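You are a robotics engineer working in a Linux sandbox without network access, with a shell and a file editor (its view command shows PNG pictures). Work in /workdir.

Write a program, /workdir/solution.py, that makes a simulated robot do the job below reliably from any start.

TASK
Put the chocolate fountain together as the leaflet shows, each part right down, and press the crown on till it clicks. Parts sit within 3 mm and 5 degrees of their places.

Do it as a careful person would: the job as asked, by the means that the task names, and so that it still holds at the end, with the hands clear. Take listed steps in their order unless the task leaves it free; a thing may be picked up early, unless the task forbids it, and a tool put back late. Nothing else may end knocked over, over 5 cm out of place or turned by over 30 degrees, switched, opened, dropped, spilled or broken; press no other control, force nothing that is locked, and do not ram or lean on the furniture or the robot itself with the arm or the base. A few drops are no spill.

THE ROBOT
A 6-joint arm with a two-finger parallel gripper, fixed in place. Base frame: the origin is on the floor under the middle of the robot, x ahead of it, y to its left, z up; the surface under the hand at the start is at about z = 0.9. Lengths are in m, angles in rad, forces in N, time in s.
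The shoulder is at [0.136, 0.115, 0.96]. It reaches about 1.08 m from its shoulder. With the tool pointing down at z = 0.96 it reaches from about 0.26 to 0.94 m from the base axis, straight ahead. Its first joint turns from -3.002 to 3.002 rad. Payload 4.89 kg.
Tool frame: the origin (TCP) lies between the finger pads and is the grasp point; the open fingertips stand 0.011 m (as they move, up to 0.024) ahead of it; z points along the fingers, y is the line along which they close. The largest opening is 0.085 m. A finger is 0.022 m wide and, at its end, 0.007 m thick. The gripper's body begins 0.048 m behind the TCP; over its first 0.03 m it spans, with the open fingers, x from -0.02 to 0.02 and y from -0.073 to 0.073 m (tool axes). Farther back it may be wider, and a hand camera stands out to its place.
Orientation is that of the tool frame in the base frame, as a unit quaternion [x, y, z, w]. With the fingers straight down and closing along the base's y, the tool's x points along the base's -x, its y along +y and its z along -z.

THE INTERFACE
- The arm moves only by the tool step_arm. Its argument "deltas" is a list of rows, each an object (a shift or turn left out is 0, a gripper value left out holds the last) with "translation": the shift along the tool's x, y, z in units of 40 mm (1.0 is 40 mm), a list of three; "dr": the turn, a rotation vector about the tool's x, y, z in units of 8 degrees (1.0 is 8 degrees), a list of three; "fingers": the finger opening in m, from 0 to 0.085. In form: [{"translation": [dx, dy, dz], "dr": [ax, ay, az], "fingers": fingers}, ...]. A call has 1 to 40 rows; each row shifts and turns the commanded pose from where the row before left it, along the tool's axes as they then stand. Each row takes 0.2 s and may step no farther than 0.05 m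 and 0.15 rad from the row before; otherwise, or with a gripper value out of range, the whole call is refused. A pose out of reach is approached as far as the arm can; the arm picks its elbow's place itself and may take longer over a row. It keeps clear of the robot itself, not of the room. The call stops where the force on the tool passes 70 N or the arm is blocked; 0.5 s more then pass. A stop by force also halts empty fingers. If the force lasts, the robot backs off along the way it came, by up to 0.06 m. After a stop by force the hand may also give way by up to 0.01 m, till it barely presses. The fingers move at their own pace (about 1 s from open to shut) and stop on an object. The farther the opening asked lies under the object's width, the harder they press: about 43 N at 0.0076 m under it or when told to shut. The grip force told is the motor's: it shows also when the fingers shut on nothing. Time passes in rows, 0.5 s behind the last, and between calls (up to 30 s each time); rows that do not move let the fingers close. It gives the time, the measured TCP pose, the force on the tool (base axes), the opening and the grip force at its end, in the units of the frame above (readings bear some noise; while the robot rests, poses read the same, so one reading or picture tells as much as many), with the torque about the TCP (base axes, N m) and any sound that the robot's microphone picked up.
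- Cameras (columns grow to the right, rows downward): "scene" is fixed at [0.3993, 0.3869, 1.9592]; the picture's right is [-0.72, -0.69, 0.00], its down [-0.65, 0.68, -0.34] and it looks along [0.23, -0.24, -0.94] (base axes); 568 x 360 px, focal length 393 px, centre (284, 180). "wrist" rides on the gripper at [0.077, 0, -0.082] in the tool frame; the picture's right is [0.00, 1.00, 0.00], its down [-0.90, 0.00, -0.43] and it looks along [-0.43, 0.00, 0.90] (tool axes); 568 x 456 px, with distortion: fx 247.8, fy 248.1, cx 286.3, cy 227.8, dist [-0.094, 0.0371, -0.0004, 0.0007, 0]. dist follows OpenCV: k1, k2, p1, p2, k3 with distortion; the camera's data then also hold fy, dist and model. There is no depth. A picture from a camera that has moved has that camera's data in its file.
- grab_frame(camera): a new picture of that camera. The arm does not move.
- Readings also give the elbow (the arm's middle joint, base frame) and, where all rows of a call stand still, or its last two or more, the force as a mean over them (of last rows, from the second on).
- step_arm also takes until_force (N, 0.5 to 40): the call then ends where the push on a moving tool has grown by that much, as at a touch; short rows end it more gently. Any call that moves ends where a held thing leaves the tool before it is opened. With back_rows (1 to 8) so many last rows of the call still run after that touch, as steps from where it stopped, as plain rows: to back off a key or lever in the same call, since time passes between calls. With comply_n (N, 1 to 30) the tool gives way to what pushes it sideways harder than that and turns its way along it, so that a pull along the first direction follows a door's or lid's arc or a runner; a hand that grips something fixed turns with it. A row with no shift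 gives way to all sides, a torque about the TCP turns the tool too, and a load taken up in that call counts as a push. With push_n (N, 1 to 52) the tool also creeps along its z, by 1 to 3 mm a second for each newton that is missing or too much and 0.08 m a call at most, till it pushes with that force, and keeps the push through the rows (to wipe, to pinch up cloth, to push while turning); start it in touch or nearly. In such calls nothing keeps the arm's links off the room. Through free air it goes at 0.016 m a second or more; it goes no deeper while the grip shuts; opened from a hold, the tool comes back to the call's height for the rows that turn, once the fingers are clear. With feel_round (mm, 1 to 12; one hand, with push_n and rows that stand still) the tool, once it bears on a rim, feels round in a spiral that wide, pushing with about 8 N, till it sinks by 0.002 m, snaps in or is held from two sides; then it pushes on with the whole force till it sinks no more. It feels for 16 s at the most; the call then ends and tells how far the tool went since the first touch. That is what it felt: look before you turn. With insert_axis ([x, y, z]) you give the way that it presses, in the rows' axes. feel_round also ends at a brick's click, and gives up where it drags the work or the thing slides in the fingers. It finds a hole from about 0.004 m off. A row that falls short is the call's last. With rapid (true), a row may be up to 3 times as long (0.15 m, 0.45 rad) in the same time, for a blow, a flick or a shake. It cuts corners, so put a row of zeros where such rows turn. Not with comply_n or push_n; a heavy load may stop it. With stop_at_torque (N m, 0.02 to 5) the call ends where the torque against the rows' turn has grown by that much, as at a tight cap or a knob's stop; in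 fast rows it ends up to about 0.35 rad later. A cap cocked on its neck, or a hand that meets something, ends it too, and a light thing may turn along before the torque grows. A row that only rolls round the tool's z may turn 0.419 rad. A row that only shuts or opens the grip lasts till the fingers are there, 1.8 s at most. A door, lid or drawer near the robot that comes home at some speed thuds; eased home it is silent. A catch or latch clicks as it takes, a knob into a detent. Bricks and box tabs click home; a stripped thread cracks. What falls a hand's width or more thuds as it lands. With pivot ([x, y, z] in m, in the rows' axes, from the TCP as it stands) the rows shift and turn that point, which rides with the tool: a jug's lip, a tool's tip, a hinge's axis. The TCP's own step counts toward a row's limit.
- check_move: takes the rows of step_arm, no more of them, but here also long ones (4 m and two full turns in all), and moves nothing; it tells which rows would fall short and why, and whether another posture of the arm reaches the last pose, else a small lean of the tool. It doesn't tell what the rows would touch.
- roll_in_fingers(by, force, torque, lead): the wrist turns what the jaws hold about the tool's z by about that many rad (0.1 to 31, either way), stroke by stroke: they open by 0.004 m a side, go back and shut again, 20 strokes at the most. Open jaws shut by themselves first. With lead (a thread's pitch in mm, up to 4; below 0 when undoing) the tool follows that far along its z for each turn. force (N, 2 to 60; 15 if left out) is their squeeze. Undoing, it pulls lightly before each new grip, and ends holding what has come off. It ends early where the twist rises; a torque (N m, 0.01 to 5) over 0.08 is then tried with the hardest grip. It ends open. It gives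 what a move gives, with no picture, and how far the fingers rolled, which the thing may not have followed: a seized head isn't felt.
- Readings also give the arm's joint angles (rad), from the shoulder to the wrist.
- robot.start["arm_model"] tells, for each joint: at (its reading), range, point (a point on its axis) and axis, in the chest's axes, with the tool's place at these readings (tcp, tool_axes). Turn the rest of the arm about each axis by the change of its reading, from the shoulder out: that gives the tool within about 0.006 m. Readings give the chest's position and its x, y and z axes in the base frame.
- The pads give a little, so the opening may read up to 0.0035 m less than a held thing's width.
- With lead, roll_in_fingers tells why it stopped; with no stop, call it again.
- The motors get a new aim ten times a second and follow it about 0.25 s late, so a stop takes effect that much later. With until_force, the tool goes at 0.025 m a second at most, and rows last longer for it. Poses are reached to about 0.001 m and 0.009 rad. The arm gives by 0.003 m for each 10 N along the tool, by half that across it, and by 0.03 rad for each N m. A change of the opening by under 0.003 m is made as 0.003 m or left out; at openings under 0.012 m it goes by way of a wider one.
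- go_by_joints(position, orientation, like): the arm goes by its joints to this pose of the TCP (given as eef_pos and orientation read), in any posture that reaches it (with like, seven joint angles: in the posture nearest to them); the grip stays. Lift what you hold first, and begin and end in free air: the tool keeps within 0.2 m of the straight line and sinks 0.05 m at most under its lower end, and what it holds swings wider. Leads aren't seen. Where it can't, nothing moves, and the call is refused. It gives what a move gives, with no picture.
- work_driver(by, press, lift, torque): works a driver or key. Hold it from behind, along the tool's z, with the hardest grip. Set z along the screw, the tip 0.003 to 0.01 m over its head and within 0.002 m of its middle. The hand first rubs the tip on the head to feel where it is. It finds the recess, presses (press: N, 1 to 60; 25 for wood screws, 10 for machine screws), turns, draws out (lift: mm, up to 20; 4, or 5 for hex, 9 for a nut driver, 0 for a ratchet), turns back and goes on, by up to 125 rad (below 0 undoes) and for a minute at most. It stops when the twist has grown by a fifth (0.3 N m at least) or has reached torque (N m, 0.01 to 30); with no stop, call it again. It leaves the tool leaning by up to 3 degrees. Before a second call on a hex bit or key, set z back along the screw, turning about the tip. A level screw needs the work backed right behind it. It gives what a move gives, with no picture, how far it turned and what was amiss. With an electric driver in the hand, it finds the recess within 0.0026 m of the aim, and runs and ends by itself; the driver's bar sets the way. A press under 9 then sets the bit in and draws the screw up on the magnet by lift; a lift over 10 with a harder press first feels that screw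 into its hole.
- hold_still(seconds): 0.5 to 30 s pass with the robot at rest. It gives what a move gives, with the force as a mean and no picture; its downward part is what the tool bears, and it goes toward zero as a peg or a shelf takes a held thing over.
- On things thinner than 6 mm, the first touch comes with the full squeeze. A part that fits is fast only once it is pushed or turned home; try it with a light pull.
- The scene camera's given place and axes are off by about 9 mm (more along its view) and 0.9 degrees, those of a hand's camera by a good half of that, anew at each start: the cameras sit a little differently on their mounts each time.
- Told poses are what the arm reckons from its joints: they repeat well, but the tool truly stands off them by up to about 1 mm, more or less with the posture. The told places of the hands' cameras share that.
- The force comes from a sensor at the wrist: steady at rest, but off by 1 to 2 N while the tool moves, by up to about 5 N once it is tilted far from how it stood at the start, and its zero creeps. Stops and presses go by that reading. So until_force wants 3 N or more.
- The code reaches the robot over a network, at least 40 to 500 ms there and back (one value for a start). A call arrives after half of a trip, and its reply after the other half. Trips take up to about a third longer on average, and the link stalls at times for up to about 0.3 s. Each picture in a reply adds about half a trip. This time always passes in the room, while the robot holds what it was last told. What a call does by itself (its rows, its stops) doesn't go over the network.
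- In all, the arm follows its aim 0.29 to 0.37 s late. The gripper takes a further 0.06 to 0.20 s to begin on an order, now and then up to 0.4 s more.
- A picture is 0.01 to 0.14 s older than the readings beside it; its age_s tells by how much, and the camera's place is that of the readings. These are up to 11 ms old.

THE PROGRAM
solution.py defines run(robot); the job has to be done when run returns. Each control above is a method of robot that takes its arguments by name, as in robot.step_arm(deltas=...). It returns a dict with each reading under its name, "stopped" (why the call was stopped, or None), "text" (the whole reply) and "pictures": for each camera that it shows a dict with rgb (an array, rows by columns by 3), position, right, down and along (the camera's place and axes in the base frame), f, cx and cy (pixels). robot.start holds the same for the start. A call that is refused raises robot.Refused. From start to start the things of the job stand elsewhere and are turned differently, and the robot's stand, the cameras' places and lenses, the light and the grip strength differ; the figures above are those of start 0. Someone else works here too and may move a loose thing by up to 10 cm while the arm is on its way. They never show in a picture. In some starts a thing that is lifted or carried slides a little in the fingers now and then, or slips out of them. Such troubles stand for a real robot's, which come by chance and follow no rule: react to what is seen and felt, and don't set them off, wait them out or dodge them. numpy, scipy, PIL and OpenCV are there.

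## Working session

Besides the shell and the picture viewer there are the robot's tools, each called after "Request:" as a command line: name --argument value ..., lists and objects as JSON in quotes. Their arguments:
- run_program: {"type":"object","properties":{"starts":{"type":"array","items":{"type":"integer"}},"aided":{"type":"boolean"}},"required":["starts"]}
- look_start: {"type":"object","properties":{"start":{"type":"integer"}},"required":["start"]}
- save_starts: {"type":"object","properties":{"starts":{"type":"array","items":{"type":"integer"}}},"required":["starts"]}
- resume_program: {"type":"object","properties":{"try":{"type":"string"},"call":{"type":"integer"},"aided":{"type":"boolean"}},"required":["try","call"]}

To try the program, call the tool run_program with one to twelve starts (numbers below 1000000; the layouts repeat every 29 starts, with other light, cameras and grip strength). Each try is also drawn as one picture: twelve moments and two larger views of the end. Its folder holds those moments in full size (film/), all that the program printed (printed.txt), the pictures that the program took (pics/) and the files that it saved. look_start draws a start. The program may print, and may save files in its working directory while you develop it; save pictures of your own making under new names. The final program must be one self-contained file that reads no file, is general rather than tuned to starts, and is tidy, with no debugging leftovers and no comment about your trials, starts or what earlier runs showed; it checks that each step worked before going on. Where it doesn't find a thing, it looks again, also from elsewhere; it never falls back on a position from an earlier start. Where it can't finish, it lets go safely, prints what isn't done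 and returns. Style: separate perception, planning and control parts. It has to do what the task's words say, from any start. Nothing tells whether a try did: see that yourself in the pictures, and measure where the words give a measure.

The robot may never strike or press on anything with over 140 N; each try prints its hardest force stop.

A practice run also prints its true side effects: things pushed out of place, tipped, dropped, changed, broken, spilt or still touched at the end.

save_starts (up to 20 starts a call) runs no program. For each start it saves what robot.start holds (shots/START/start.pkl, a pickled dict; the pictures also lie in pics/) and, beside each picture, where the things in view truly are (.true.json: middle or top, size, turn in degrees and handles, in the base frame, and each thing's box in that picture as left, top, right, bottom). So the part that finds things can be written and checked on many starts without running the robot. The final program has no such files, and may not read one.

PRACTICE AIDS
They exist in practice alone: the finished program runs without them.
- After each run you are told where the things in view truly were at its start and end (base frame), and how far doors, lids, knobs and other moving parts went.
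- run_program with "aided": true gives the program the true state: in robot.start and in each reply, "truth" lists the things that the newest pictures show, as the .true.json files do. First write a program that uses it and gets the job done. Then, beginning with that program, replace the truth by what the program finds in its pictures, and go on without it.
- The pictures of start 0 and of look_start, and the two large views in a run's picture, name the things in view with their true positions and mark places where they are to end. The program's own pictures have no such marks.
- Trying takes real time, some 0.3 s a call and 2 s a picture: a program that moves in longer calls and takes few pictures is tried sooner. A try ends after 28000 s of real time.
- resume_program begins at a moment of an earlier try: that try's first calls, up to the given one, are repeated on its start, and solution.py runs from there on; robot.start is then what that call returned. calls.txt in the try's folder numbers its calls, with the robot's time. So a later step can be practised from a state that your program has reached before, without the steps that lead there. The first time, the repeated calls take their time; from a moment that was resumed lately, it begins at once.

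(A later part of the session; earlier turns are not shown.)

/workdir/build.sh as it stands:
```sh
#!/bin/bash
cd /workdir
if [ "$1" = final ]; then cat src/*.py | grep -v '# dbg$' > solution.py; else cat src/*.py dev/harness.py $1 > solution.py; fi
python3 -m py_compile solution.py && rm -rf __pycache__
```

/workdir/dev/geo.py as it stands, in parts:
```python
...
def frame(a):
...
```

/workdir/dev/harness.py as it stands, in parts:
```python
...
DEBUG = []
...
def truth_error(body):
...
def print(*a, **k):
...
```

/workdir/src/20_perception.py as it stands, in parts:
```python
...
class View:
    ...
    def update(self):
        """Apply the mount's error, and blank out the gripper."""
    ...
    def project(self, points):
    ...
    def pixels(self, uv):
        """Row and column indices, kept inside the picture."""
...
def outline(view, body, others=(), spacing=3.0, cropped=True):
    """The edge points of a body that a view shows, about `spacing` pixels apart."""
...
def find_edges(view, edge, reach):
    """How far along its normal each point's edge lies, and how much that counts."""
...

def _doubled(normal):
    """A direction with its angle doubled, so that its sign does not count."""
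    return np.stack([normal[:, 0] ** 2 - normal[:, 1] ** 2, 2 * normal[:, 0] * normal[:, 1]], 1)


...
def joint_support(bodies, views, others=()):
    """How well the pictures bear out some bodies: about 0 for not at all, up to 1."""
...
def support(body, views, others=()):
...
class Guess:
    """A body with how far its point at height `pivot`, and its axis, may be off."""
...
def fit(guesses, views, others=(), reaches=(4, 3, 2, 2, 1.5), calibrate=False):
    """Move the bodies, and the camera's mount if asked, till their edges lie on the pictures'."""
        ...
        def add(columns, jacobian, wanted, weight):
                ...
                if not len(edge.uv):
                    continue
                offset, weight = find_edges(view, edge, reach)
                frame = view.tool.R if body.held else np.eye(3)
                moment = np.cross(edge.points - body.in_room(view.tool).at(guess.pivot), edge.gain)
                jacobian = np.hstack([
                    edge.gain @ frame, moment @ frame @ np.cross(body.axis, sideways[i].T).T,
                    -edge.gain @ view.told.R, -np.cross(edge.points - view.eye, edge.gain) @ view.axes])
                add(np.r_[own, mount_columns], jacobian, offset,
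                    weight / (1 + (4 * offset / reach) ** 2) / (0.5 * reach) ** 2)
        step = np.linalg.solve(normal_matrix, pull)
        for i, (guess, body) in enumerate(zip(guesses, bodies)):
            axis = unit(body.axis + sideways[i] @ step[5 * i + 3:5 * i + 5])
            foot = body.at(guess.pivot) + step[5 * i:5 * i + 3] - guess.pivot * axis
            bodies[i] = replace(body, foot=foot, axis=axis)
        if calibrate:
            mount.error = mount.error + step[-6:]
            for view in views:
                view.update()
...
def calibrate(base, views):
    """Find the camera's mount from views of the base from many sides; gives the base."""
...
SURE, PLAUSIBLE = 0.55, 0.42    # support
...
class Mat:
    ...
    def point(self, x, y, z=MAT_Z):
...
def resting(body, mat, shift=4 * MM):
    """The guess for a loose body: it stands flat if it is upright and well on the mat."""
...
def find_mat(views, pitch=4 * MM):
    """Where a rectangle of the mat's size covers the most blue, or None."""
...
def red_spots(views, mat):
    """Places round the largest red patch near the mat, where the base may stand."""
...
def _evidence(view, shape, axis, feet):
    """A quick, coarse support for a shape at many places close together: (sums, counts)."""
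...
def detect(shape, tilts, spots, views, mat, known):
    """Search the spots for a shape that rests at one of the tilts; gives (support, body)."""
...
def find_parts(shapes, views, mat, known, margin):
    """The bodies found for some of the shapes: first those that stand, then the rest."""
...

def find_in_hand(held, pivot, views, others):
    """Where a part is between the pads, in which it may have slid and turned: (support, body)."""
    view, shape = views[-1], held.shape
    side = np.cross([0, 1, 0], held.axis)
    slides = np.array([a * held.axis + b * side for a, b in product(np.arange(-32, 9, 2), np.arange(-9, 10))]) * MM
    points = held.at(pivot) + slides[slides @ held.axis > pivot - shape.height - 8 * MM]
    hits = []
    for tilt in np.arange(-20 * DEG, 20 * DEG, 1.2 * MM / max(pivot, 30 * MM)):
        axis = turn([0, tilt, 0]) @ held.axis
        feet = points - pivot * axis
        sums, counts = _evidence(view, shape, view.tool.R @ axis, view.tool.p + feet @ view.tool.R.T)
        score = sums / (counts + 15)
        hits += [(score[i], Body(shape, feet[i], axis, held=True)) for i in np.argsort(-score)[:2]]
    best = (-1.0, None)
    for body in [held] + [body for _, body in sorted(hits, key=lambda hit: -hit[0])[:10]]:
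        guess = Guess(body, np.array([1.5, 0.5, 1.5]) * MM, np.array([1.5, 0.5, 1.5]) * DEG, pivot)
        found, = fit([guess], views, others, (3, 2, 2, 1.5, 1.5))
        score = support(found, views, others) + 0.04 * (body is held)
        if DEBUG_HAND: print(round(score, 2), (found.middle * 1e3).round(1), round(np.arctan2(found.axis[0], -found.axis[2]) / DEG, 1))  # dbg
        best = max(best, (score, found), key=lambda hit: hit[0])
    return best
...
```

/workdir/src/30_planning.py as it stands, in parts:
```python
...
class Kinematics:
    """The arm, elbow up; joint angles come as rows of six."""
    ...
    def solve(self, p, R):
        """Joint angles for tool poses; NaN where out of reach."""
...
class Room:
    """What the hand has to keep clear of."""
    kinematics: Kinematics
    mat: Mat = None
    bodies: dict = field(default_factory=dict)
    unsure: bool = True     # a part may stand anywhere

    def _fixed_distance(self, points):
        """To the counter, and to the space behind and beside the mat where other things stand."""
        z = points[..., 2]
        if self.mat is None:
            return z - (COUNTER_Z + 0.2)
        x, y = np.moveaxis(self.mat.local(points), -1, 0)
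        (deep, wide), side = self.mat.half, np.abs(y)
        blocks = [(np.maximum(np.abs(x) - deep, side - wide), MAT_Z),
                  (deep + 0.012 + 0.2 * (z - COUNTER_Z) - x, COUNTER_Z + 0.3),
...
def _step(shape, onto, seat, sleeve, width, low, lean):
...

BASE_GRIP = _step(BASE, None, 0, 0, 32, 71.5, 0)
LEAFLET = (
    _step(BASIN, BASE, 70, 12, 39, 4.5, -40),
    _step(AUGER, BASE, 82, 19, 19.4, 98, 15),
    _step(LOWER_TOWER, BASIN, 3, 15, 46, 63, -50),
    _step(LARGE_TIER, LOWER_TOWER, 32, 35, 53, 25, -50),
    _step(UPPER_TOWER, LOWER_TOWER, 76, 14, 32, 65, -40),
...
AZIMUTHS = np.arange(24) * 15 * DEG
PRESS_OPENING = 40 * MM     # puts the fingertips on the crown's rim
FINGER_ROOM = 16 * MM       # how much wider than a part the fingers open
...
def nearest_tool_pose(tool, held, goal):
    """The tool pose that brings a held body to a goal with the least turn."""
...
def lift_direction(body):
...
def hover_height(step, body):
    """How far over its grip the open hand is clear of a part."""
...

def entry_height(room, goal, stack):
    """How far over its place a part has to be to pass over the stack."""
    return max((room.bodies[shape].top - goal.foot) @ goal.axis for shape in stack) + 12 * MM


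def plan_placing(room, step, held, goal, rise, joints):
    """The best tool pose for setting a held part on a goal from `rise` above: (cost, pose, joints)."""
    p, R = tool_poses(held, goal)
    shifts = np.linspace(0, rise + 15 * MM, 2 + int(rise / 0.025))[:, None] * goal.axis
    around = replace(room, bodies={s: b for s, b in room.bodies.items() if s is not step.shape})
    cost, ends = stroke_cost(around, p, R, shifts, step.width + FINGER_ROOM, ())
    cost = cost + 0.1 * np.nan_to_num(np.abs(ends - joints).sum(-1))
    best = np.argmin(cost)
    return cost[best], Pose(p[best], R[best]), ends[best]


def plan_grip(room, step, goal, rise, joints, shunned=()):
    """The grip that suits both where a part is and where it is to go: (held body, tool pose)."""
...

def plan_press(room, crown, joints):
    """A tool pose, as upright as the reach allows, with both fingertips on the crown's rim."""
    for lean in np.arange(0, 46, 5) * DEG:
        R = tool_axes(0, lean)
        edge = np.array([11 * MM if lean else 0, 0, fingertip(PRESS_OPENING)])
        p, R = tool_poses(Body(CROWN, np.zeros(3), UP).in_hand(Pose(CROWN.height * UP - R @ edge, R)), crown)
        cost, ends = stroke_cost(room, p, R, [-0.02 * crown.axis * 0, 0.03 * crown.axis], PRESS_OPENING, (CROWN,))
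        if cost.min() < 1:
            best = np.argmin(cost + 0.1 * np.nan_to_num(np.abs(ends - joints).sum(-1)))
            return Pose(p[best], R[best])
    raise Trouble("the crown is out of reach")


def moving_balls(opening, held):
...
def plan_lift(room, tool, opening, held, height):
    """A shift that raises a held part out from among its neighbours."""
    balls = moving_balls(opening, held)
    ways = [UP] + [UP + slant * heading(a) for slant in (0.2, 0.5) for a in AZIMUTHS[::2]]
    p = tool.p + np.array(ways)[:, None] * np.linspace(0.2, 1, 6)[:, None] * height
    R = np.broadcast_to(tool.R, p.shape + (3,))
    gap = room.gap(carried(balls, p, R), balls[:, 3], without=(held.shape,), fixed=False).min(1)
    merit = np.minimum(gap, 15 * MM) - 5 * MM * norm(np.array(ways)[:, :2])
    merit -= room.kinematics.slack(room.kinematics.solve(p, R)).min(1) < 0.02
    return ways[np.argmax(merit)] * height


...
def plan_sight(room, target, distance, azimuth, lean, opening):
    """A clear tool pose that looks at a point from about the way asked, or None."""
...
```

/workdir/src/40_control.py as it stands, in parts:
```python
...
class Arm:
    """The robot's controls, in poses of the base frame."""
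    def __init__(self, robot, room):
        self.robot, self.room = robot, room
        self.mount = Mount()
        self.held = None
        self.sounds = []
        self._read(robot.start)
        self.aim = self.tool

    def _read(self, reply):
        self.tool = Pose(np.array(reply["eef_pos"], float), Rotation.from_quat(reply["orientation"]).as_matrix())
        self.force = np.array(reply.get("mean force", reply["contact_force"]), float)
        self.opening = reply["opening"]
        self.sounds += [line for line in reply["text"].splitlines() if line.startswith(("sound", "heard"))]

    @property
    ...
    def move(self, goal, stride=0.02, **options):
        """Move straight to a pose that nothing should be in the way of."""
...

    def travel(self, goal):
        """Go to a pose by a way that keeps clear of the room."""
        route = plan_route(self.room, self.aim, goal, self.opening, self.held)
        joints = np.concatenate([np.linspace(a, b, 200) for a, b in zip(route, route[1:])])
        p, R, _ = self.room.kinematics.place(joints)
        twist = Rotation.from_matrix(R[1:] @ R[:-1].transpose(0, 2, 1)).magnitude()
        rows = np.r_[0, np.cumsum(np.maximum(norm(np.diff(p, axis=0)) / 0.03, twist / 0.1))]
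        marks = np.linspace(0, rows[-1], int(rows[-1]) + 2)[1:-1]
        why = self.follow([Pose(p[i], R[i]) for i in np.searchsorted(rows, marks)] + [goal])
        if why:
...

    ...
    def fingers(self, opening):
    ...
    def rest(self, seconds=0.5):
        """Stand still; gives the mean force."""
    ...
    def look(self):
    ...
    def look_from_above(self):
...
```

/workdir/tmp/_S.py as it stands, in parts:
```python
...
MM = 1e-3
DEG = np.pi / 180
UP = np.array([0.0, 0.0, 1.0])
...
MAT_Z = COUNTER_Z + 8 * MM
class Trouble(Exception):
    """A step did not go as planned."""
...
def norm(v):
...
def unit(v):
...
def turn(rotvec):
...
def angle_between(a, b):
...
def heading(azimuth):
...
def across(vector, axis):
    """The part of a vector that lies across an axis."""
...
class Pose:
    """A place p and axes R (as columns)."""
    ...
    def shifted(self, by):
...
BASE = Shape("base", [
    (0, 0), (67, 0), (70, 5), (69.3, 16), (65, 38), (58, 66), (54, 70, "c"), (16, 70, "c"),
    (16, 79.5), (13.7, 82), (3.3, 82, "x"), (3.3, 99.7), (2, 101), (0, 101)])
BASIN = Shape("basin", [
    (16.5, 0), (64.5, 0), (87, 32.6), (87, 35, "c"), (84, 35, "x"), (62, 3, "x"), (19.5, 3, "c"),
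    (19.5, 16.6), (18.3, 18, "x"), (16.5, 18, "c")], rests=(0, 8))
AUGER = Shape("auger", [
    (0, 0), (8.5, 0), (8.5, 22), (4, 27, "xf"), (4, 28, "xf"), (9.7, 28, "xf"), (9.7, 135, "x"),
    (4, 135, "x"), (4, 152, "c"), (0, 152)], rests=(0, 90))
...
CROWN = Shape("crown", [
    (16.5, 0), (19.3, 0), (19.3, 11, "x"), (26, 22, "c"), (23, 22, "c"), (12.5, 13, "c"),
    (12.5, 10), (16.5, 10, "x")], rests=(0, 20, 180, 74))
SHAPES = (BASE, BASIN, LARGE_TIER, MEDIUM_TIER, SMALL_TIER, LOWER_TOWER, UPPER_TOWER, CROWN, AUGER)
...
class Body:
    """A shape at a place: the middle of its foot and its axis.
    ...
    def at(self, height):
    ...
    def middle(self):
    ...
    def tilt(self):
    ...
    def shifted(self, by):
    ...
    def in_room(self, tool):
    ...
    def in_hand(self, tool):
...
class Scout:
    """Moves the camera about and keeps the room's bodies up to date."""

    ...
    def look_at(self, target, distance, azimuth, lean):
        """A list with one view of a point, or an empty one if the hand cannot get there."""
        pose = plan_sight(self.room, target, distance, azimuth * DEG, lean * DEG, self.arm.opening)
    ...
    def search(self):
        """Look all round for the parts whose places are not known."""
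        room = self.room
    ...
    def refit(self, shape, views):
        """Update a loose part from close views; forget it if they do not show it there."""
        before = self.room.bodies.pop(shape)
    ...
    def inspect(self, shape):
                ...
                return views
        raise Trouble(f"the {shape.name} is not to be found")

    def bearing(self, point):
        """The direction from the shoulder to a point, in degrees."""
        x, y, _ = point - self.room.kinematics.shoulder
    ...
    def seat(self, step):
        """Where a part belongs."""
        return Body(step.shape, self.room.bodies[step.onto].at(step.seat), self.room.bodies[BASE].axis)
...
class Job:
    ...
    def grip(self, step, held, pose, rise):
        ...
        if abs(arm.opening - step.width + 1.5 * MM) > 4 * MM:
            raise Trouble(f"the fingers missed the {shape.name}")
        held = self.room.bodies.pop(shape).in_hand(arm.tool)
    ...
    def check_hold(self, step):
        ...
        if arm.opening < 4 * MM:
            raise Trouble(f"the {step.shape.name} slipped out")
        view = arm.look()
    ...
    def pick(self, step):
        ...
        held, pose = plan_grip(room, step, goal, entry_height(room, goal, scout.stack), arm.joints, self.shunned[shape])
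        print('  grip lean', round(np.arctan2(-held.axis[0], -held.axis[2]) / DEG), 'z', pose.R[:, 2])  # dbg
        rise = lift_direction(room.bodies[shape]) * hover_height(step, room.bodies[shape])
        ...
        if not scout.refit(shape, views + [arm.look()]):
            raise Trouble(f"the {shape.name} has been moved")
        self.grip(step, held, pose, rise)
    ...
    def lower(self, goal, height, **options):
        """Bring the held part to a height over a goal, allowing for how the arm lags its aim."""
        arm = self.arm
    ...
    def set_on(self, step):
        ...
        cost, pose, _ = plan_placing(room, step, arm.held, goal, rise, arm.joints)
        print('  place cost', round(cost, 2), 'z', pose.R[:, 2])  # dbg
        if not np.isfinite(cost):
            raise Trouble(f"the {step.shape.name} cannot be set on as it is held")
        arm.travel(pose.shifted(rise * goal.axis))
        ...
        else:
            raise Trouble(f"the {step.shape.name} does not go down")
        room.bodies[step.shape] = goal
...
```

View /workdir/tmp/a.png

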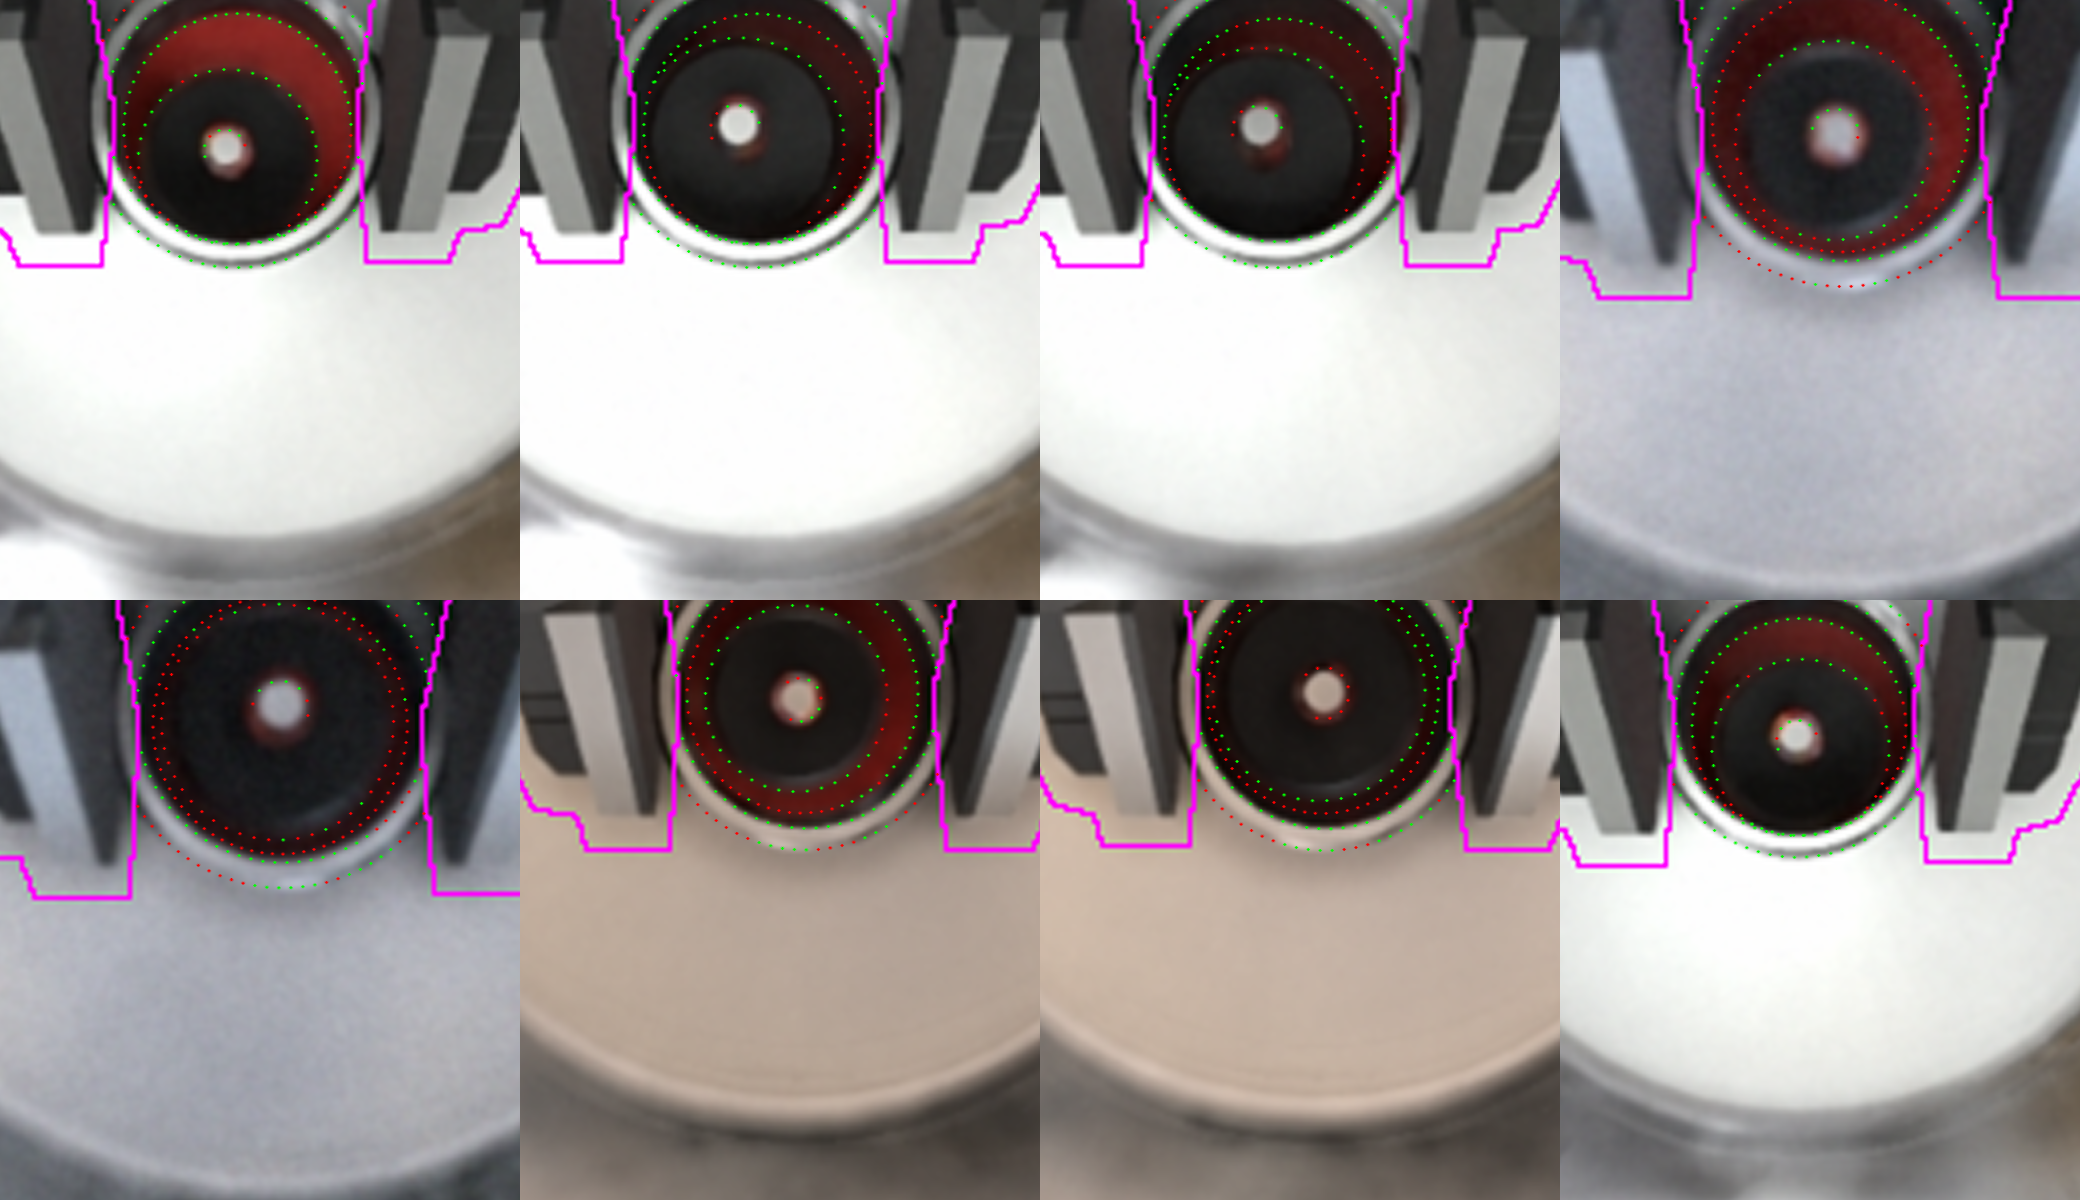

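```bash
cd /workdir && cp -r src tmp/src_010 && python3 - <<'EOF'
p='/workdir/src/20_perception.py'
s=open(p).read()
s=s[:s.index('def find_in_hand')]
s+='''def _likeliest(shape, axes, points, pivot, views, frame):
    """The ten best bodies with one of the axes and their pivot at one of the points of a frame."""
    hits = []
    for axis in axes:
        feet = points - pivot * axis
        sums, counts = np.sum([_evidence(view, shape, frame.R @ axis, frame.p + feet @ frame.R.T)
                               for view in views], axis=0)
        score = sums / (counts + 15)
        hits += [(score[i], Body(shape, feet[i], axis)) for i in np.argsort(-score)[:2]]
    return [body for _, body in sorted(hits, key=lambda hit: -hit[0])[:10]]


def find_in_hand(held, pivot, view, others):
    """Where a part is between the pads, in which it may have slid and turned: (support, body)."""
    side = np.cross([0, 1, 0], held.axis)
    slides = np.array([a * held.axis + b * side for a, b in product(np.arange(-32, 9, 2), np.arange(-9, 10))]) * MM
    points = held.at(pivot) + slides[slides @ held.axis > pivot - held.shape.height - 8 * MM]
    axes = [turn([0, tilt, 0]) @ held.axis for tilt in np.arange(-20 * DEG, 20 * DEG, 1.2 * MM / max(pivot, 30 * MM))]
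    hits = []
    for body in [held, *_likeliest(held.shape, axes, points, pivot, [view], view.tool)]:
        leeway = np.array([1.5, 0.5, 1.5])
        found, = fit([Guess(replace(body, held=True), leeway * MM, leeway * DEG, pivot)],
                     [view], others, (3, 2, 2, 1.5, 1.5))
        hits.append((support(found, [view], others), found))
    best = max(hits, key=lambda hit: hit[0])
    return hits[0] if hits[0][0] > 0.88 * best[0] else best


def find_on_stack(seat, rise, views, others):
    """Where a part is that may hang askew, up to `rise` over its seat: (support, body)."""
    pivot = seat.shape.height / 2
    points = seat.middle + np.array(list(product((-3, 0, 3), (-3, 0, 3), np.arange(0, rise / MM, 2.5)))) * MM
    axes = [turn(tilt * heading(azimuth)) @ seat.axis for tilt in np.arange(0, 31, 6) * DEG
            for azimuth in np.linspace(0, 2 * np.pi, 1 + int(tilt / DEG), False)]
    starts = _likeliest(seat.shape, axes, points, pivot, views, Pose(np.zeros(3), np.eye(3)))
    bodies = [fit([Guess(body, 4 * MM, 5 * DEG, pivot)], views, others)[0] for body in [seat, *starts]]
    return max(((support(body, views, others), body) for body in bodies), key=lambda hit: hit[0])


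def find_stack(stack, views, others, span, pitch):
    """The stack, which may have been shifted sideways by up to `span`: (support, bodies)."""
    def settled(shift):
        for reach in (3, 2, 1.5, 1.5):
            bodies = [body.shifted(shift) for body in stack]
            normal_matrix, pull = np.eye(2) / (3 * MM) ** 2, np.zeros(2)
            for view, body in product(views, bodies):
                edge = outline(view, body, [*bodies, *others])
                if len(edge.uv):
                    offset, weight = find_edges(view, edge, reach)
                    weight = _robust(weight, offset, reach)
                    normal_matrix += edge.gain[:, :2].T @ (edge.gain[:, :2] * weight[:, None])
                    pull += edge.gain[:, :2].T @ (weight * offset)
            shift = shift + np.append(np.linalg.solve(normal_matrix, pull), 0)
        bodies = [body.shifted(shift) for body in stack]
        return joint_support(bodies, views, others) - 0.1 * norm(shift) / span, bodies

    shifts = np.array([(x, y, 0) for x, y in product(np.arange(-span, span + pitch / 2, pitch), repeat=2)])
    score = np.zeros(len(shifts))
    for view, body in product(views, stack):
        edge = outline(view, body, [*stack, *others])
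        index = view.pixels(view.project(edge.points + shifts[:, None]))
        score += ((view.broad[index] * _doubled(edge.normal)).sum(-1) * view.free[index]).sum(1)
    peaks = [np.zeros(3)]
    for _ in range(3):
        peaks.append(shifts[np.argmax(score)])
        score[norm(shifts - peaks[-1]) < 2.5 * pitch] = -np.inf
    return max(map(settled, peaks), key=lambda hit: hit[0])


def is_gone(body, views, others):
    """Whether views that should show most of a body show nothing of it."""
    views = [view for view in views if len(outline(view, body, others).uv)
             > max(30, 0.7 * len(outline(view, body, cropped=False).uv))]
    if not views:
        return False
    body, = fit([Guess(body, 2 * MM, 2 * DEG, body.shape.height / 2)], views, others)
    print('     seen', body.shape.name, round(support(body, views, others), 2))  # dbg
    return support(body, views, others) < 0.3
'''
s=s.replace('''                add(np.r_[own, mount_columns], jacobian, offset,
                    weight / (1 + (4 * offset / reach) ** 2) / (0.5 * reach) ** 2)
''','''                add(np.r_[own, mount_columns], jacobian, offset, _robust(weight, offset, reach))
''')
s=s.replace('''def _doubled(normal):''','''def _robust(weight, offset, reach):
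    """Weights for a least-squares fit that count far edges less."""
    return weight / (1 + (4 * offset / reach) ** 2) / (0.5 * reach) ** 2


def _doubled(normal):''')
open(p,'w').write(s)

p='/workdir/src/30_planning.py'
s=open(p).read()
s=s.replace("_step(BASIN, BASE, 70, 12, 39, 4.5, -40)","_step(BASIN, BASE, 70, 12, 39, 5.5, -40)")
s=s.replace("BASE_GRIP = _step(BASE, None, 0, 0, 32, 71.5, 0)","BASE_GRIP = _step(BASE, None, 0, 0, 32, 72, 0)")
s=s.replace('''    unsure: bool = True     # a part may stand anywhere
''','''    unsure: bool = True     # a part may stand anywhere
    peg: np.ndarray = None  # where the auger stood on the mat
''')
s=s.replace("[-0.02 * crown.axis * 0, 0.03 * crown.axis]","[np.zeros(3), 0.03 * crown.axis]")
old=s[s.index('def entry_height'):s.index('def plan_placing')]
s=s.replace(old,'''def passing_height(room, body, stack):
    """How far a body has to rise for its foot to come level with the top of the stack."""
    return max((room.bodies[shape].top - body.foot) @ room.bodies[BASE].axis for shape in stack)


def sighting_height(room, step, goal, stack):
    """How far over its seat a part is brought in: well clear, with the stack in view through it."""
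    return max(passing_height(room, goal, stack) + 30 * MM, step.sleeve + 42 * MM)


''')
s=s.replace('''def plan_press(room''','''def _clearance(room, shape, spots):
    """How far from other things a part would stand at some spots (x, y)."""
    gaps = [norm(spots - body.at(height)[:2]) - body.shape.radius
            for body in room.bodies.values() if body.shape is not shape
            for height in np.linspace(0, body.shape.height, 4)]
    if room.peg is not None:
        gaps.append(norm(spots - room.peg[:2]) - 5 * MM)
    return np.min(gaps, axis=0) - shape.radius


def plan_footing(room):
    """A place close by where the base would stand flat on the mat, or None."""
    shifts = np.array([far * heading(azimuth)[:2] for far, azimuth in product((0.022, 0.03, 0.038), AZIMUTHS)])
    spots = room.bodies[BASE].middle[:2] + shifts
    inset = room.mat.inset(spots) * (_clearance(room, BASE, spots) > 6 * MM)
    return Body(BASE, np.append(spots[np.argmax(inset)], MAT_Z), UP) if inset.max() > 20 * MM else None


def plan_parking(room, step, held, tool, joints):
    """A free place on the mat for a held part, and the tool pose that sets it there."""
    spots = np.array([room.mat.point(x, y)[:2]
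                      for x, y in product(np.arange(-0.11, 0.09, 0.02), np.arange(-0.33, 0.34, 0.02))])
    clearance = _clearance(room, step.shape, spots)
    merit = np.minimum(clearance, 60 * MM) - 0.05 * norm(spots - tool.p[:2])
    for i in np.argsort(-merit)[:40]:
        goal = Body(step.shape, np.append(spots[i], MAT_Z), UP)
        cost, pose, _ = plan_placing(room, step, held, goal, 50 * MM, joints)
        if clearance[i] > 5 * MM and np.isfinite(cost):
            return goal, pose
    raise Trouble(f"there is no room to put the {step.shape.name} down")


def plan_press(room''')
s=s.replace('''    balls = moving_balls(opening, held)
    ways = [UP] + [UP + slant * heading(a) for slant in (0.2, 0.5) for a in AZIMUTHS[::2]]
''','''    balls = moving_balls(opening, held)
    slants = () if held.shape is AUGER else (0.2, 0.5)      # the auger stands on a peg
    ways = [UP] + [UP + slant * heading(a) for slant in slants for a in AZIMUTHS[::2]]
''')
open(p,'w').write(s)

p='/workdir/src/40_control.py'
s=open(p).read()
s=s.replace('''        self.sounds = []
''','''        self.clicks = 0
''')
s=s.replace('''        self.sounds += [line for line in reply["text"].splitlines() if line.startswith(("sound", "heard"))]
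''','''        self.clicks += sum(line.startswith("heard") and ("click" in line or "snap" in line)
                           for line in reply["text"].splitlines())
''')
s=s.replace('''    def travel(self, goal):''','''    def back_off(self, by):
        """Move away from a touch; the robot may stop once as the touch ends."""
        goal = self.aim.shifted(by)
        if self.line(goal, stride=0.01):
            self.move(goal, stride=0.01)

    def travel(self, goal):''')
open(p,'w').write(s)
EOF
cat > src/50_task.py <<'EOF'


# ======================================================================== looking about

# Rounds of views, each wider than the last: a point (x, y) of the mat, distance, azimuth, lean.
TOURS = (
    [(-0.08, y, 0.46, 0, 10) for y in (-0.25, 0, 0.25)] + [(-0.08, 0.22, 0.36, 80, 22), (-0.08, -0.22, 0.36, -80, 22)],
    [(x, y, 0.42, 60 * np.sign(y), 0) for x, y in ((0, -0.35), (-0.25, -0.3), (-0.25, 0), (-0.25, 0.3), (0, 0.35))],
    [(x, y, 0.34, 0, -10) for x in (0.05, -0.2) for y in np.sign(x) * np.linspace(-0.45, 0.45, 5)],
)


class Scout:
    """Moves the camera about and keeps the room's bodies up to date."""

    def __init__(self, arm, room):
        self.arm, self.room = arm, room
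        self.stack = [BASE]

    def others(self, *shapes):
        """The known bodies but for some, with the one in the hand."""
        held = [] if self.arm.held is None else [self.arm.held]
        return [body for body in [*self.room.bodies.values(), *held] if body.shape not in shapes]

    def remember(self, bodies):
        self.room.bodies.update((body.shape, body) for body in bodies)

    def bearing(self, point):
        """The direction from the shoulder to a point, in degrees."""
        x, y, _ = point - self.room.kinematics.shoulder
        return np.arctan2(y, x) / DEG

    def look_at(self, target, distance, azimuth, lean):
        """A list with one view of a point, or an empty one if the hand cannot get there."""
        pose = plan_sight(self.room, target, distance, azimuth * DEG, lean * DEG, self.arm.opening)
        if pose is None:
            return []
        self.arm.travel(pose)
        return [self.arm.look()]

    def tour(self, stops):
        return [view for x, y, *way in stops for view in self.look_at(self.room.mat.point(x, y), *way)]

    # -------------------------------------------------------------------- the loose parts

    def locate_mat(self):
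        """Find the mat from above, or else by sweeping the counter with the wrist camera."""
        self.room.mat = find_mat([self.arm.look_from_above()])
        if self.room.mat is None:
            spots = [0.65 * heading(azimuth * DEG) + MAT_Z * UP for azimuth in (-50, -25, 0, 25, 50)]
            self.room.mat = find_mat([view for spot in spots for view in self.look_at(spot, 0.5, self.bearing(spot), 10)])
        if self.room.mat is None:
            raise Trouble("the mat is not to be found")

    def locate_base(self):
        """Find the base and, from views all round it, the camera's mount; gives the views."""
        room = self.room
        for stops in (TOURS[0][:3], TOURS[1], TOURS[2]):
            views = self.tour(stops)
            room.mat = find_mat(views) or room.mat
            _, base = detect(BASE, [0], red_spots(views, room.mat), views, room.mat, [])
            if base is None:
                continue
            views += (self.tour(TOURS[0][3:4]) + self.look_at(base.middle, 0.24, 150, -45)
                      + self.look_at(base.middle, 0.27, 0, 40) + self.tour(TOURS[0][4:])
                      + self.look_at(base.middle, 0.24, -120, -35))
            base = calibrate(base, views)
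            print(' base', [round(support(base, [view]), 2) for view in views])  # dbg
            if support(base, views) > SURE and not is_gone(base, views[-1:], []):
                room.mat = find_mat(views[:len(stops)]) or room.mat
                room.bodies[BASE] = base
                return views
        raise Trouble("the base is not to be found")

    def survey(self):
        room = self.room
        self.locate_mat()
        views = self.locate_base()
        room.bodies.update(find_parts(SHAPES[1:], views, room.mat, self.others(), 0.08))
        self.remember(fit([resting(body, room.mat) for body in self.others()], views, calibrate=True))
        print(' mount', self.arm.mount.error * [1e3, 1e3, 1e3, 57.3, 57.3, 57.3])  # dbg
        self.search()
        if AUGER in room.bodies and room.bodies[AUGER].tilt < 45 * DEG:
            room.peg = room.bodies[AUGER].foot

    def search(self):
        """Look all round for the parts whose places are not known."""
        room = self.room
        for stops, margin in zip(TOURS, (0.08, 0.2, 0.3)):
            room.unsure = len(room.bodies) < len(SHAPES)
            if room.unsure:
                views = self.tour(stops)
                self.forget_moved(views)
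                missing = [shape for shape in SHAPES if shape not in room.bodies]
                print(' search', [shape.name for shape in missing])  # dbg
                room.bodies.update(find_parts(missing, views, room.mat, self.others(), margin))
        room.unsure = len(room.bodies) < len(SHAPES)

    def forget_moved(self, views):
        """Forget the loose parts that are no longer where they were; gives whether there were any."""
        gone = [body.shape for body in self.others(*self.stack) if is_gone(body, views, self.others())]
        for shape in gone:
            print('gone:', shape.name)  # dbg
            del self.room.bodies[shape]
        return bool(gone)

    def refit(self, shape, views):
        """Update a loose part from close views; forget it if they do not show it there."""
        before = self.room.bodies.pop(shape)
        body, = fit([resting(before, self.room.mat)], views, self.others(), (6, 4, 3, 2, 2, 1.5))
        score = min(support(body, views, self.others()), 1.5 * support(body, views[-1:], self.others()))
        print('  refit', shape.name, round(score, 2), (body.middle - before.middle) * 1e3, round(body.tilt / DEG, 1), truth_error(body))  # dbg
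        if score > PLAUSIBLE:
            self.room.bodies[shape] = body
        return score > PLAUSIBLE

    def inspect(self, shape):
        """Look closely at a loose part, and find it anew if it has been moved; gives the views."""
        for _ in range(4):
            if shape not in self.room.bodies:
                self.search()
            if shape not in self.room.bodies:
                break
            body = self.room.bodies[shape]
            azimuth = self.bearing(body.middle)
            views = self.look_at(body.middle, 0.28, azimuth, 10)
            if body.tilt > 3 * DEG or not views:
                views += self.look_at(body.middle, 0.22, azimuth + 70, 10)
            if self.forget_moved(views):
                self.search()
            elif views and self.refit(shape, views):
                return views
        raise Trouble(f"the {shape.name} is not to be found")

    # -------------------------------------------------------------------- the stack

    def seat(self, step):
        """Where a part belongs."""
        return Body(step.shape, self.room.bodies[step.onto].at(step.seat), self.room.bodies[BASE].axis)

    def follow_stack(self, views, span=8 * MM, pitch=0.8 * MM):
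        """Update the stack for a shift as a whole; gives whether the views show it."""
        stack = [self.room.bodies[shape] for shape in self.stack]
        score, bodies = find_stack(stack, views, self.others(*self.stack), span, pitch)
        print('  stack', round(score, 2), (bodies[0].foot - stack[0].foot)[:2] * 1e3, truth_error(bodies[0]))  # dbg
        if score > 0.3:
            self.remember(bodies)
        return score > 0.3

    def refit_seated(self, shapes, views, play):
        """Parts of the stack may be off sideways by their play, but hardly in height or tilt."""
        guesses = [Guess(self.room.bodies[shape], np.array([play, play, 0.2 * MM]), (2 if shape is AUGER else 0.1) * DEG)
                   for shape in shapes]
        self.remember(fit(guesses, views, self.others(*shapes), (3, 2, 1.5, 1.5)))

    def measure_stack(self):
        """Look at the stack from two sides, and find it anew if it has been moved; gives the views."""
        for _ in range(2):
            top = self.room.bodies[self.stack[-1]].middle
            azimuth = self.bearing(top)
            views = self.look_at(top, 0.22, azimuth + 50, 25) + self.look_at(top, 0.22, azimuth - 50, 25)
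            if views and self.follow_stack(views):
                return views
            self.follow_stack(self.tour(TOURS[0][:3]), 0.12, 3 * MM)
        raise Trouble("the base is not to be found")

    def check_seated(self, step, views):
        """Add a part to the stack if the views show it on its seat; note where else on the stack it is."""
        seat, others = self.seat(step), self.others(step.shape)
        body, = fit([Guess(seat, 3 * MM, 3 * DEG)], views, others, (6, 4, 3, 2, 2, 1.5))
        score = support(body, views, others)
        if score < SURE:
            score, body = find_on_stack(seat, passing_height(self.room, seat, self.stack) + 15 * MM, views, others)
        print('  seating', round(score, 2), (body.foot - seat.foot) * 1e3, round(angle_between(body.axis, seat.axis) / DEG, 1), truth_error(body))  # dbg
        DEBUG.append((views[0], [body, *[self.room.bodies[s] for s in self.stack]]))  # dbg
        self.room.bodies.pop(step.shape, None)
        if score < PLAUSIBLE:
            return False
        highest = 8 * MM if step.shape is CROWN else 3 * MM
        if norm(body.foot - seat.foot) > highest or angle_between(body.axis, seat.axis) > 4.5 * DEG:
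            self.room.bodies[step.shape] = body
            return False
        self.room.bodies[step.shape] = body if step.shape is CROWN else seat
        self.stack.append(step.shape)
        self.refit_seated([step.onto, step.shape], views, 1.5 * MM)
        return True


# ======================================================================== the job

# Where to aim in repeated tries, in mm along and across the way the hand faces.
NUDGES = ((0, 0), (0, 0), (1.5, 0), (-1.5, 0), (0, 1.5), (0, -1.5))
GIVE = np.diag([0.15, 0.15, 0.3]) * MM      # of the arm for each newton, in the tool's axes
MOST_TROUBLES = 10


class Job:
    def __init__(self, robot):
        self.room = Room(Kinematics(robot.start))
        self.arm = Arm(robot, self.room)
        self.scout = Scout(self.arm, self.room)
        self.home = self.arm.tool
        self.tried = {shape: [] for shape in SHAPES}    # grips, so that a poor one is not repeated
        self.clicked = False

    # -------------------------------------------------------------------- handling

    def grip(self, step, goal, rise):
        """Take hold of a part in a way that suits setting it on a goal from `rise` above."""
        arm, room, shape = self.arm, self.room, step.shape
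        views = self.scout.inspect(shape)
        held, pose = plan_grip(room, step, goal, rise, arm.joints, self.tried[shape])
        print('  grip lean', round(np.arctan2(-held.axis[0], -held.axis[2]) / DEG), 'z', pose.R[:, 2])  # dbg
        hover = lift_direction(room.bodies[shape]) * hover_height(step, room.bodies[shape])
        arm.fingers(step.width + FINGER_ROOM)
        arm.travel(pose.shifted(hover))
        if not self.scout.refit(shape, views + [arm.look()]):
            raise Trouble(f"the {shape.name} has been moved")
        pose = nearest_tool_pose(pose, held, room.bodies[shape])
        self.tried[shape].append(pose)
        arm.move(pose.shifted(0.9 * hover))
        if arm.line(pose, until_force=5) and norm(arm.tool.p - pose.p) > 3 * MM:
            raise Trouble(f"the hand met something on its way to the {shape.name}")
        print('  at grip', (arm.tool.p - pose.p) @ pose.R * 1e3, arm.force)  # dbg
        arm.fingers(0)
        print('  closed', round(arm.opening * 1e3, 1), arm.force)  # dbg
        if abs(arm.opening - step.width + 1.5 * MM) > 4 * MM:
            raise Trouble(f"the fingers missed the {shape.name}")
        self.tried[shape].pop()
        held = room.bodies.pop(shape).in_hand(arm.tool)
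        axis = unit(held.axis * [1, 0, 1])
        arm.held = Body(shape, held.at(step.low) * [1, 0, 1] - step.low * axis, axis, held=True)

    def lift(self):
        """Raise the held part off the stack, or out from among its neighbours."""
        arm, room = self.arm, self.room
        part, base = arm.held.in_room(arm.tool), room.bodies[BASE]
        if norm(across(part.middle - base.foot, base.axis)) < 30 * MM:
            shift = max(passing_height(room, part, self.scout.stack) + 15 * MM, 0) * base.axis
        else:
            shift = plan_lift(room, arm.aim, arm.opening, arm.held, 35 * MM)
        arm.move(arm.aim.shifted(shift), stride=0.008)

    def check_hold(self, step, view, refine=False):
        """See where the held part is between the pads; gives whether it has slid or turned."""
        arm, others = self.arm, self.scout.others(step.shape)
        if arm.opening < 4 * MM:
            raise Trouble(f"the {step.shape.name} slipped out")
        score, held = find_in_hand(arm.held, step.low + 5 * MM, view, others)
        slid = support(arm.held, [view], others) < 0.65 * score
        print('  held', (held.middle - arm.held.middle) * 1e3, round(angle_between(held.axis, arm.held.axis) / DEG, 1), round(support(arm.held, [view], others), 2), round(score, 2), 'SLID' * int(slid), 'open', round(arm.opening * 1e3, 1), truth_error((held if slid or refine else arm.held).in_room(arm.tool)))  # dbg
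        DEBUG.append((view, [held, *[self.room.bodies[s] for s in self.scout.stack if s in self.room.bodies]]))  # dbg
        if slid or refine:
            arm.held = held
        return slid

    def lower(self, goal, height, **options):
        """Bring the held part to a height over a goal, allowing for how the arm lags its aim."""
        arm = self.arm
        lag = across(arm.held.in_room(arm.aim).foot - arm.held.in_room(arm.tool).foot, goal.axis)
        lag *= min(1.0, 1.5 * MM / max(norm(lag), 1e-9))
        why = arm.line(nearest_tool_pose(arm.aim, arm.held, goal).shifted(height * goal.axis + lag), **options)
        print('  lower', round(height * 1e3), 'lag', lag[:2] * 1e3, 'err', (arm.held.in_room(arm.tool).foot - goal.at(height)) * 1e3, arm.force)  # dbg
        return why

    def height_over(self, goal):
        return (self.arm.held.in_room(self.arm.tool).foot - goal.foot) @ goal.axis

    def release(self, step, beside=()):
        """Let go of a part that has been set down, and rise clear of it and of those beside it."""
        arm, room = self.arm, self.room
        body = room.bodies[step.shape] = arm.held.in_room(arm.tool)
        arm.fingers(max(step.width, arm.opening) + FINGER_ROOM)
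        arm.held = None
        top = max(room.bodies[shape].top[2] for shape in (step.shape, *beside))
        arm.move(arm.aim.shifted((top - body.at(step.low)[2] + 25 * MM) * body.axis))
        arm.fingers(0.085)

    def put_down(self, step):
        """Stand the held part on a free place of the mat."""
        arm = self.arm
        self.check_hold(step, arm.look())
        goal, pose = plan_parking(self.room, step, arm.held, arm.aim, arm.joints)
        arm.travel(pose.shifted(50 * MM * UP))
        self.check_hold(step, arm.look())
        self.lower(goal, self.height_over(goal))
        self.lower(goal, -8 * MM, until_force=5)
        self.release(step)

    # -------------------------------------------------------------------- the steps

    def level_base(self):
        """Set the base further onto the mat if it rocks on the mat's edge."""
        arm, room = self.arm, self.room
        base = room.bodies[BASE]
        if base.tilt < 2 * DEG and room.mat.inset(base.middle) > 20 * MM:
            return
        goal = plan_footing(room)
        if goal is None:
            return
        self.grip(BASE_GRIP, goal, 10 * MM)
        print('  level', base.middle, room.mat.inset(base.middle), goal.middle, room.mat.inset(goal.middle))  # dbg
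        try:
            arm.move(arm.aim.shifted(16 * MM * UP), stride=0.004)
            self.lower(goal, 10 * MM, stride=0.008)
        finally:
            arm.line(arm.aim.shifted(-20 * MM * UP), until_force=6)
            self.release(BASE_GRIP)
        self.scout.refit_base()

    def take_aim(self, step):
        """Hold the part over the stack till one view shows both in line; gives its seat."""
        arm, room, scout = self.arm, self.room, self.scout
        for _ in range(4):
            goal = scout.seat(step)
            rise = sighting_height(room, step, goal, scout.stack)
            cost, pose, _ = plan_placing(room, step, arm.held, goal, rise, arm.joints)
            print('  place cost', round(cost, 2), 'z', pose.R[:, 2])  # dbg
            if not np.isfinite(cost):
                break
            arm.travel(pose.shifted(rise * goal.axis))
            view = arm.look()
            self.check_hold(step, view, refine=step.shape is not AUGER)
            if not scout.follow_stack([view]):
                raise Trouble("the base is not where it was")
            scout.refit_seated([step.onto], [view], 0.3 * MM)
            goal, part = scout.seat(step), arm.held.in_room(arm.tool)
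            if norm(part.foot - goal.at(rise)) < 5 * MM and angle_between(part.axis, goal.axis) < 3 * DEG:
                return goal
        raise Trouble(f"the {step.shape.name} cannot be set on as it is held")

    def thread(self, step, goal):
        """Lower the held part onto its seat; gives whether it got there."""
        arm = self.arm
        enough = 6 * MM if step.shape is CROWN else 3.5 * MM
        self.lower(goal, self.height_over(goal) - 2 * MM)
        if self.lower(goal, step.sleeve + 5 * MM, until_force=4) or self.check_hold(step, arm.look()):
            return False
        self.lower(goal, step.sleeve + 2 * MM, until_force=4)
        self.lower(goal, -4 * MM, until_force=6)
        self.check_hold(step, arm.look())
        if self.height_over(goal) > enough:
            print('  stuck at', round(self.height_over(goal) * 1e3, 1))  # dbg
            arm.line(arm.aim.shifted(-(self.height_over(goal) + 4 * MM) * goal.axis), until_force=6)
            self.check_hold(step, arm.look())
        print('  height', round(self.height_over(goal) * 1e3, 1), 'tilt', round(angle_between(arm.held.in_room(arm.tool).axis, goal.axis) / DEG, 1))  # dbg
        return self.height_over(goal) < enough

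    def fit_part(self, step):
        """Fetch a part, set it on its seat and see that it sits there."""
        arm, scout = self.arm, self.scout
        goal = scout.seat(step)
        self.grip(step, goal, sighting_height(self.room, step, goal, scout.stack))
        self.lift()
        self.check_hold(step, arm.look())
        for ahead, aside in NUDGES:
            goal = self.take_aim(step)
            side = arm.tool.R[:, 1]
            if self.thread(step, goal.shifted((ahead * np.cross(side, goal.axis) + aside * side) * MM)):
                break
            print('again:', step.shape.name)  # dbg
            self.lift()
        else:
            raise Trouble(f"the {step.shape.name} does not go down")
        self.release(step, scout.stack)
        if not scout.check_seated(step, scout.measure_stack()):
            raise Trouble(f"the {step.shape.name} does not sit on its seat")

    def press_crown(self):
        """Press on the crown's rim with the fingertips, ever harder, till it clicks."""
        arm, crown = self.arm, self.room.bodies[CROWN]
        if not arm.clicks:
            pose = plan_press(self.room, crown, arm.joints)
            arm.fingers(PRESS_OPENING)
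            arm.travel(pose.shifted(25 * MM * crown.axis))
            unloaded = arm.rest()
            arm.line(pose.shifted(-8 * MM * crown.axis), until_force=4)
            print('  touch', (arm.tool.p - pose.p) * 1e3, arm.force, pose.R[:, 2])  # dbg
            while (not arm.clicks and (arm.force - unloaded) @ crown.axis < 55
                   and (pose.p - arm.tool.p) @ crown.axis < 10 * MM):
                arm.move(arm.aim.shifted(-5 * pose.R @ GIVE @ pose.R.T @ crown.axis))
                print('  press', (arm.tool.p - pose.p) * 1e3, arm.force - unloaded, arm.opening)  # dbg
            arm.back_off(pose.p + 30 * MM * crown.axis - arm.aim.p)
            arm.fingers(0.085)
        self.scout.stack.remove(CROWN)
        if not self.scout.check_seated(LEAFLET[-1], self.scout.measure_stack()):
            arm.clicks = 0
            raise Trouble("the crown does not sit on its seat")
        if not arm.clicks:
            raise Trouble("the crown has not clicked")
        self.clicked = True

    # -------------------------------------------------------------------- the whole

    @property
    def step(self):
        return LEAFLET[min(len(self.scout.stack), len(LEAFLET)) - 1]

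    def free_hand(self):
        """Put down what the hand still holds, or else open it and rise."""
        arm = self.arm
        arm.rest(1.0)
        if arm.held is not None and arm.opening > 4 * MM:
            self.lift()
            self.put_down(self.step)
        else:
            if arm.held is not None:
                arm.held, self.room.unsure = None, True
            elif arm.opening < self.step.width + FINGER_ROOM / 2:
                arm.fingers(self.step.width + FINGER_ROOM)
            arm.line(arm.aim.shifted(60 * MM * UP), stride=0.01)
            arm.fingers(0.085)

    def recover(self):
        """Free the hand and see how things stand."""
        self.free_hand()
        step, views = self.step, self.scout.measure_stack()
        if step.shape not in self.room.bodies:
            self.scout.check_seated(step, views)
        self.scout.search()

    def assemble(self):
        self.scout.survey()
        troubles, shaken = 0, False
        while not self.clicked:
            try:
                if shaken:
                    self.recover()
                shaken = False
                print(' ' + self.step.shape.name)  # dbg
                if CROWN in self.scout.stack:
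                    self.press_crown()
                    continue
                if self.scout.stack == [BASE]:
                    self.level_base()
                self.arm.clicks = 0
                self.fit_part(self.step)
            except Trouble as trouble:
                print(f"Trouble: {trouble}.")
                troubles, shaken = troubles + 1, True
                if troubles > MOST_TROUBLES:
                    raise

    def report(self):
        left = [f"set on the {step.shape.name}" for step in LEAFLET if step.shape not in self.scout.stack]
        if self.clicked:
            print("The fountain is put together and its crown has clicked.")
        else:
            print("Not done: " + ", ".join([*left, "press the crown on"]) + ".")


def run(robot):
    job = Job(robot)
    try:
        job.assemble()
    except (Trouble, robot.Refused) as trouble:
        print(f"Giving up: {trouble}.")
        job.free_hand()
    job.arm.travel(job.home)
    job.report()
EOF
python3 - <<'EOF'
p='/workdir/src/50_task.py'
s=open(p).read()
s=s.replace('''    def check_seated(self''','''    def refit_base(self):
        """Measure how the bare base stands."""
        views = self.measure_stack()
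        self.remember(fit([resting(self.room.bodies[BASE], self.room.mat)], views, self.others(BASE)))
        print('  base now', self.room.bodies[BASE].tilt / DEG, truth_error(self.room.bodies[BASE]))  # dbg

    def check_seated(self''')
open(p,'w').write(s)
EOF
./build.sh && echo ok
```

```text
ok
```

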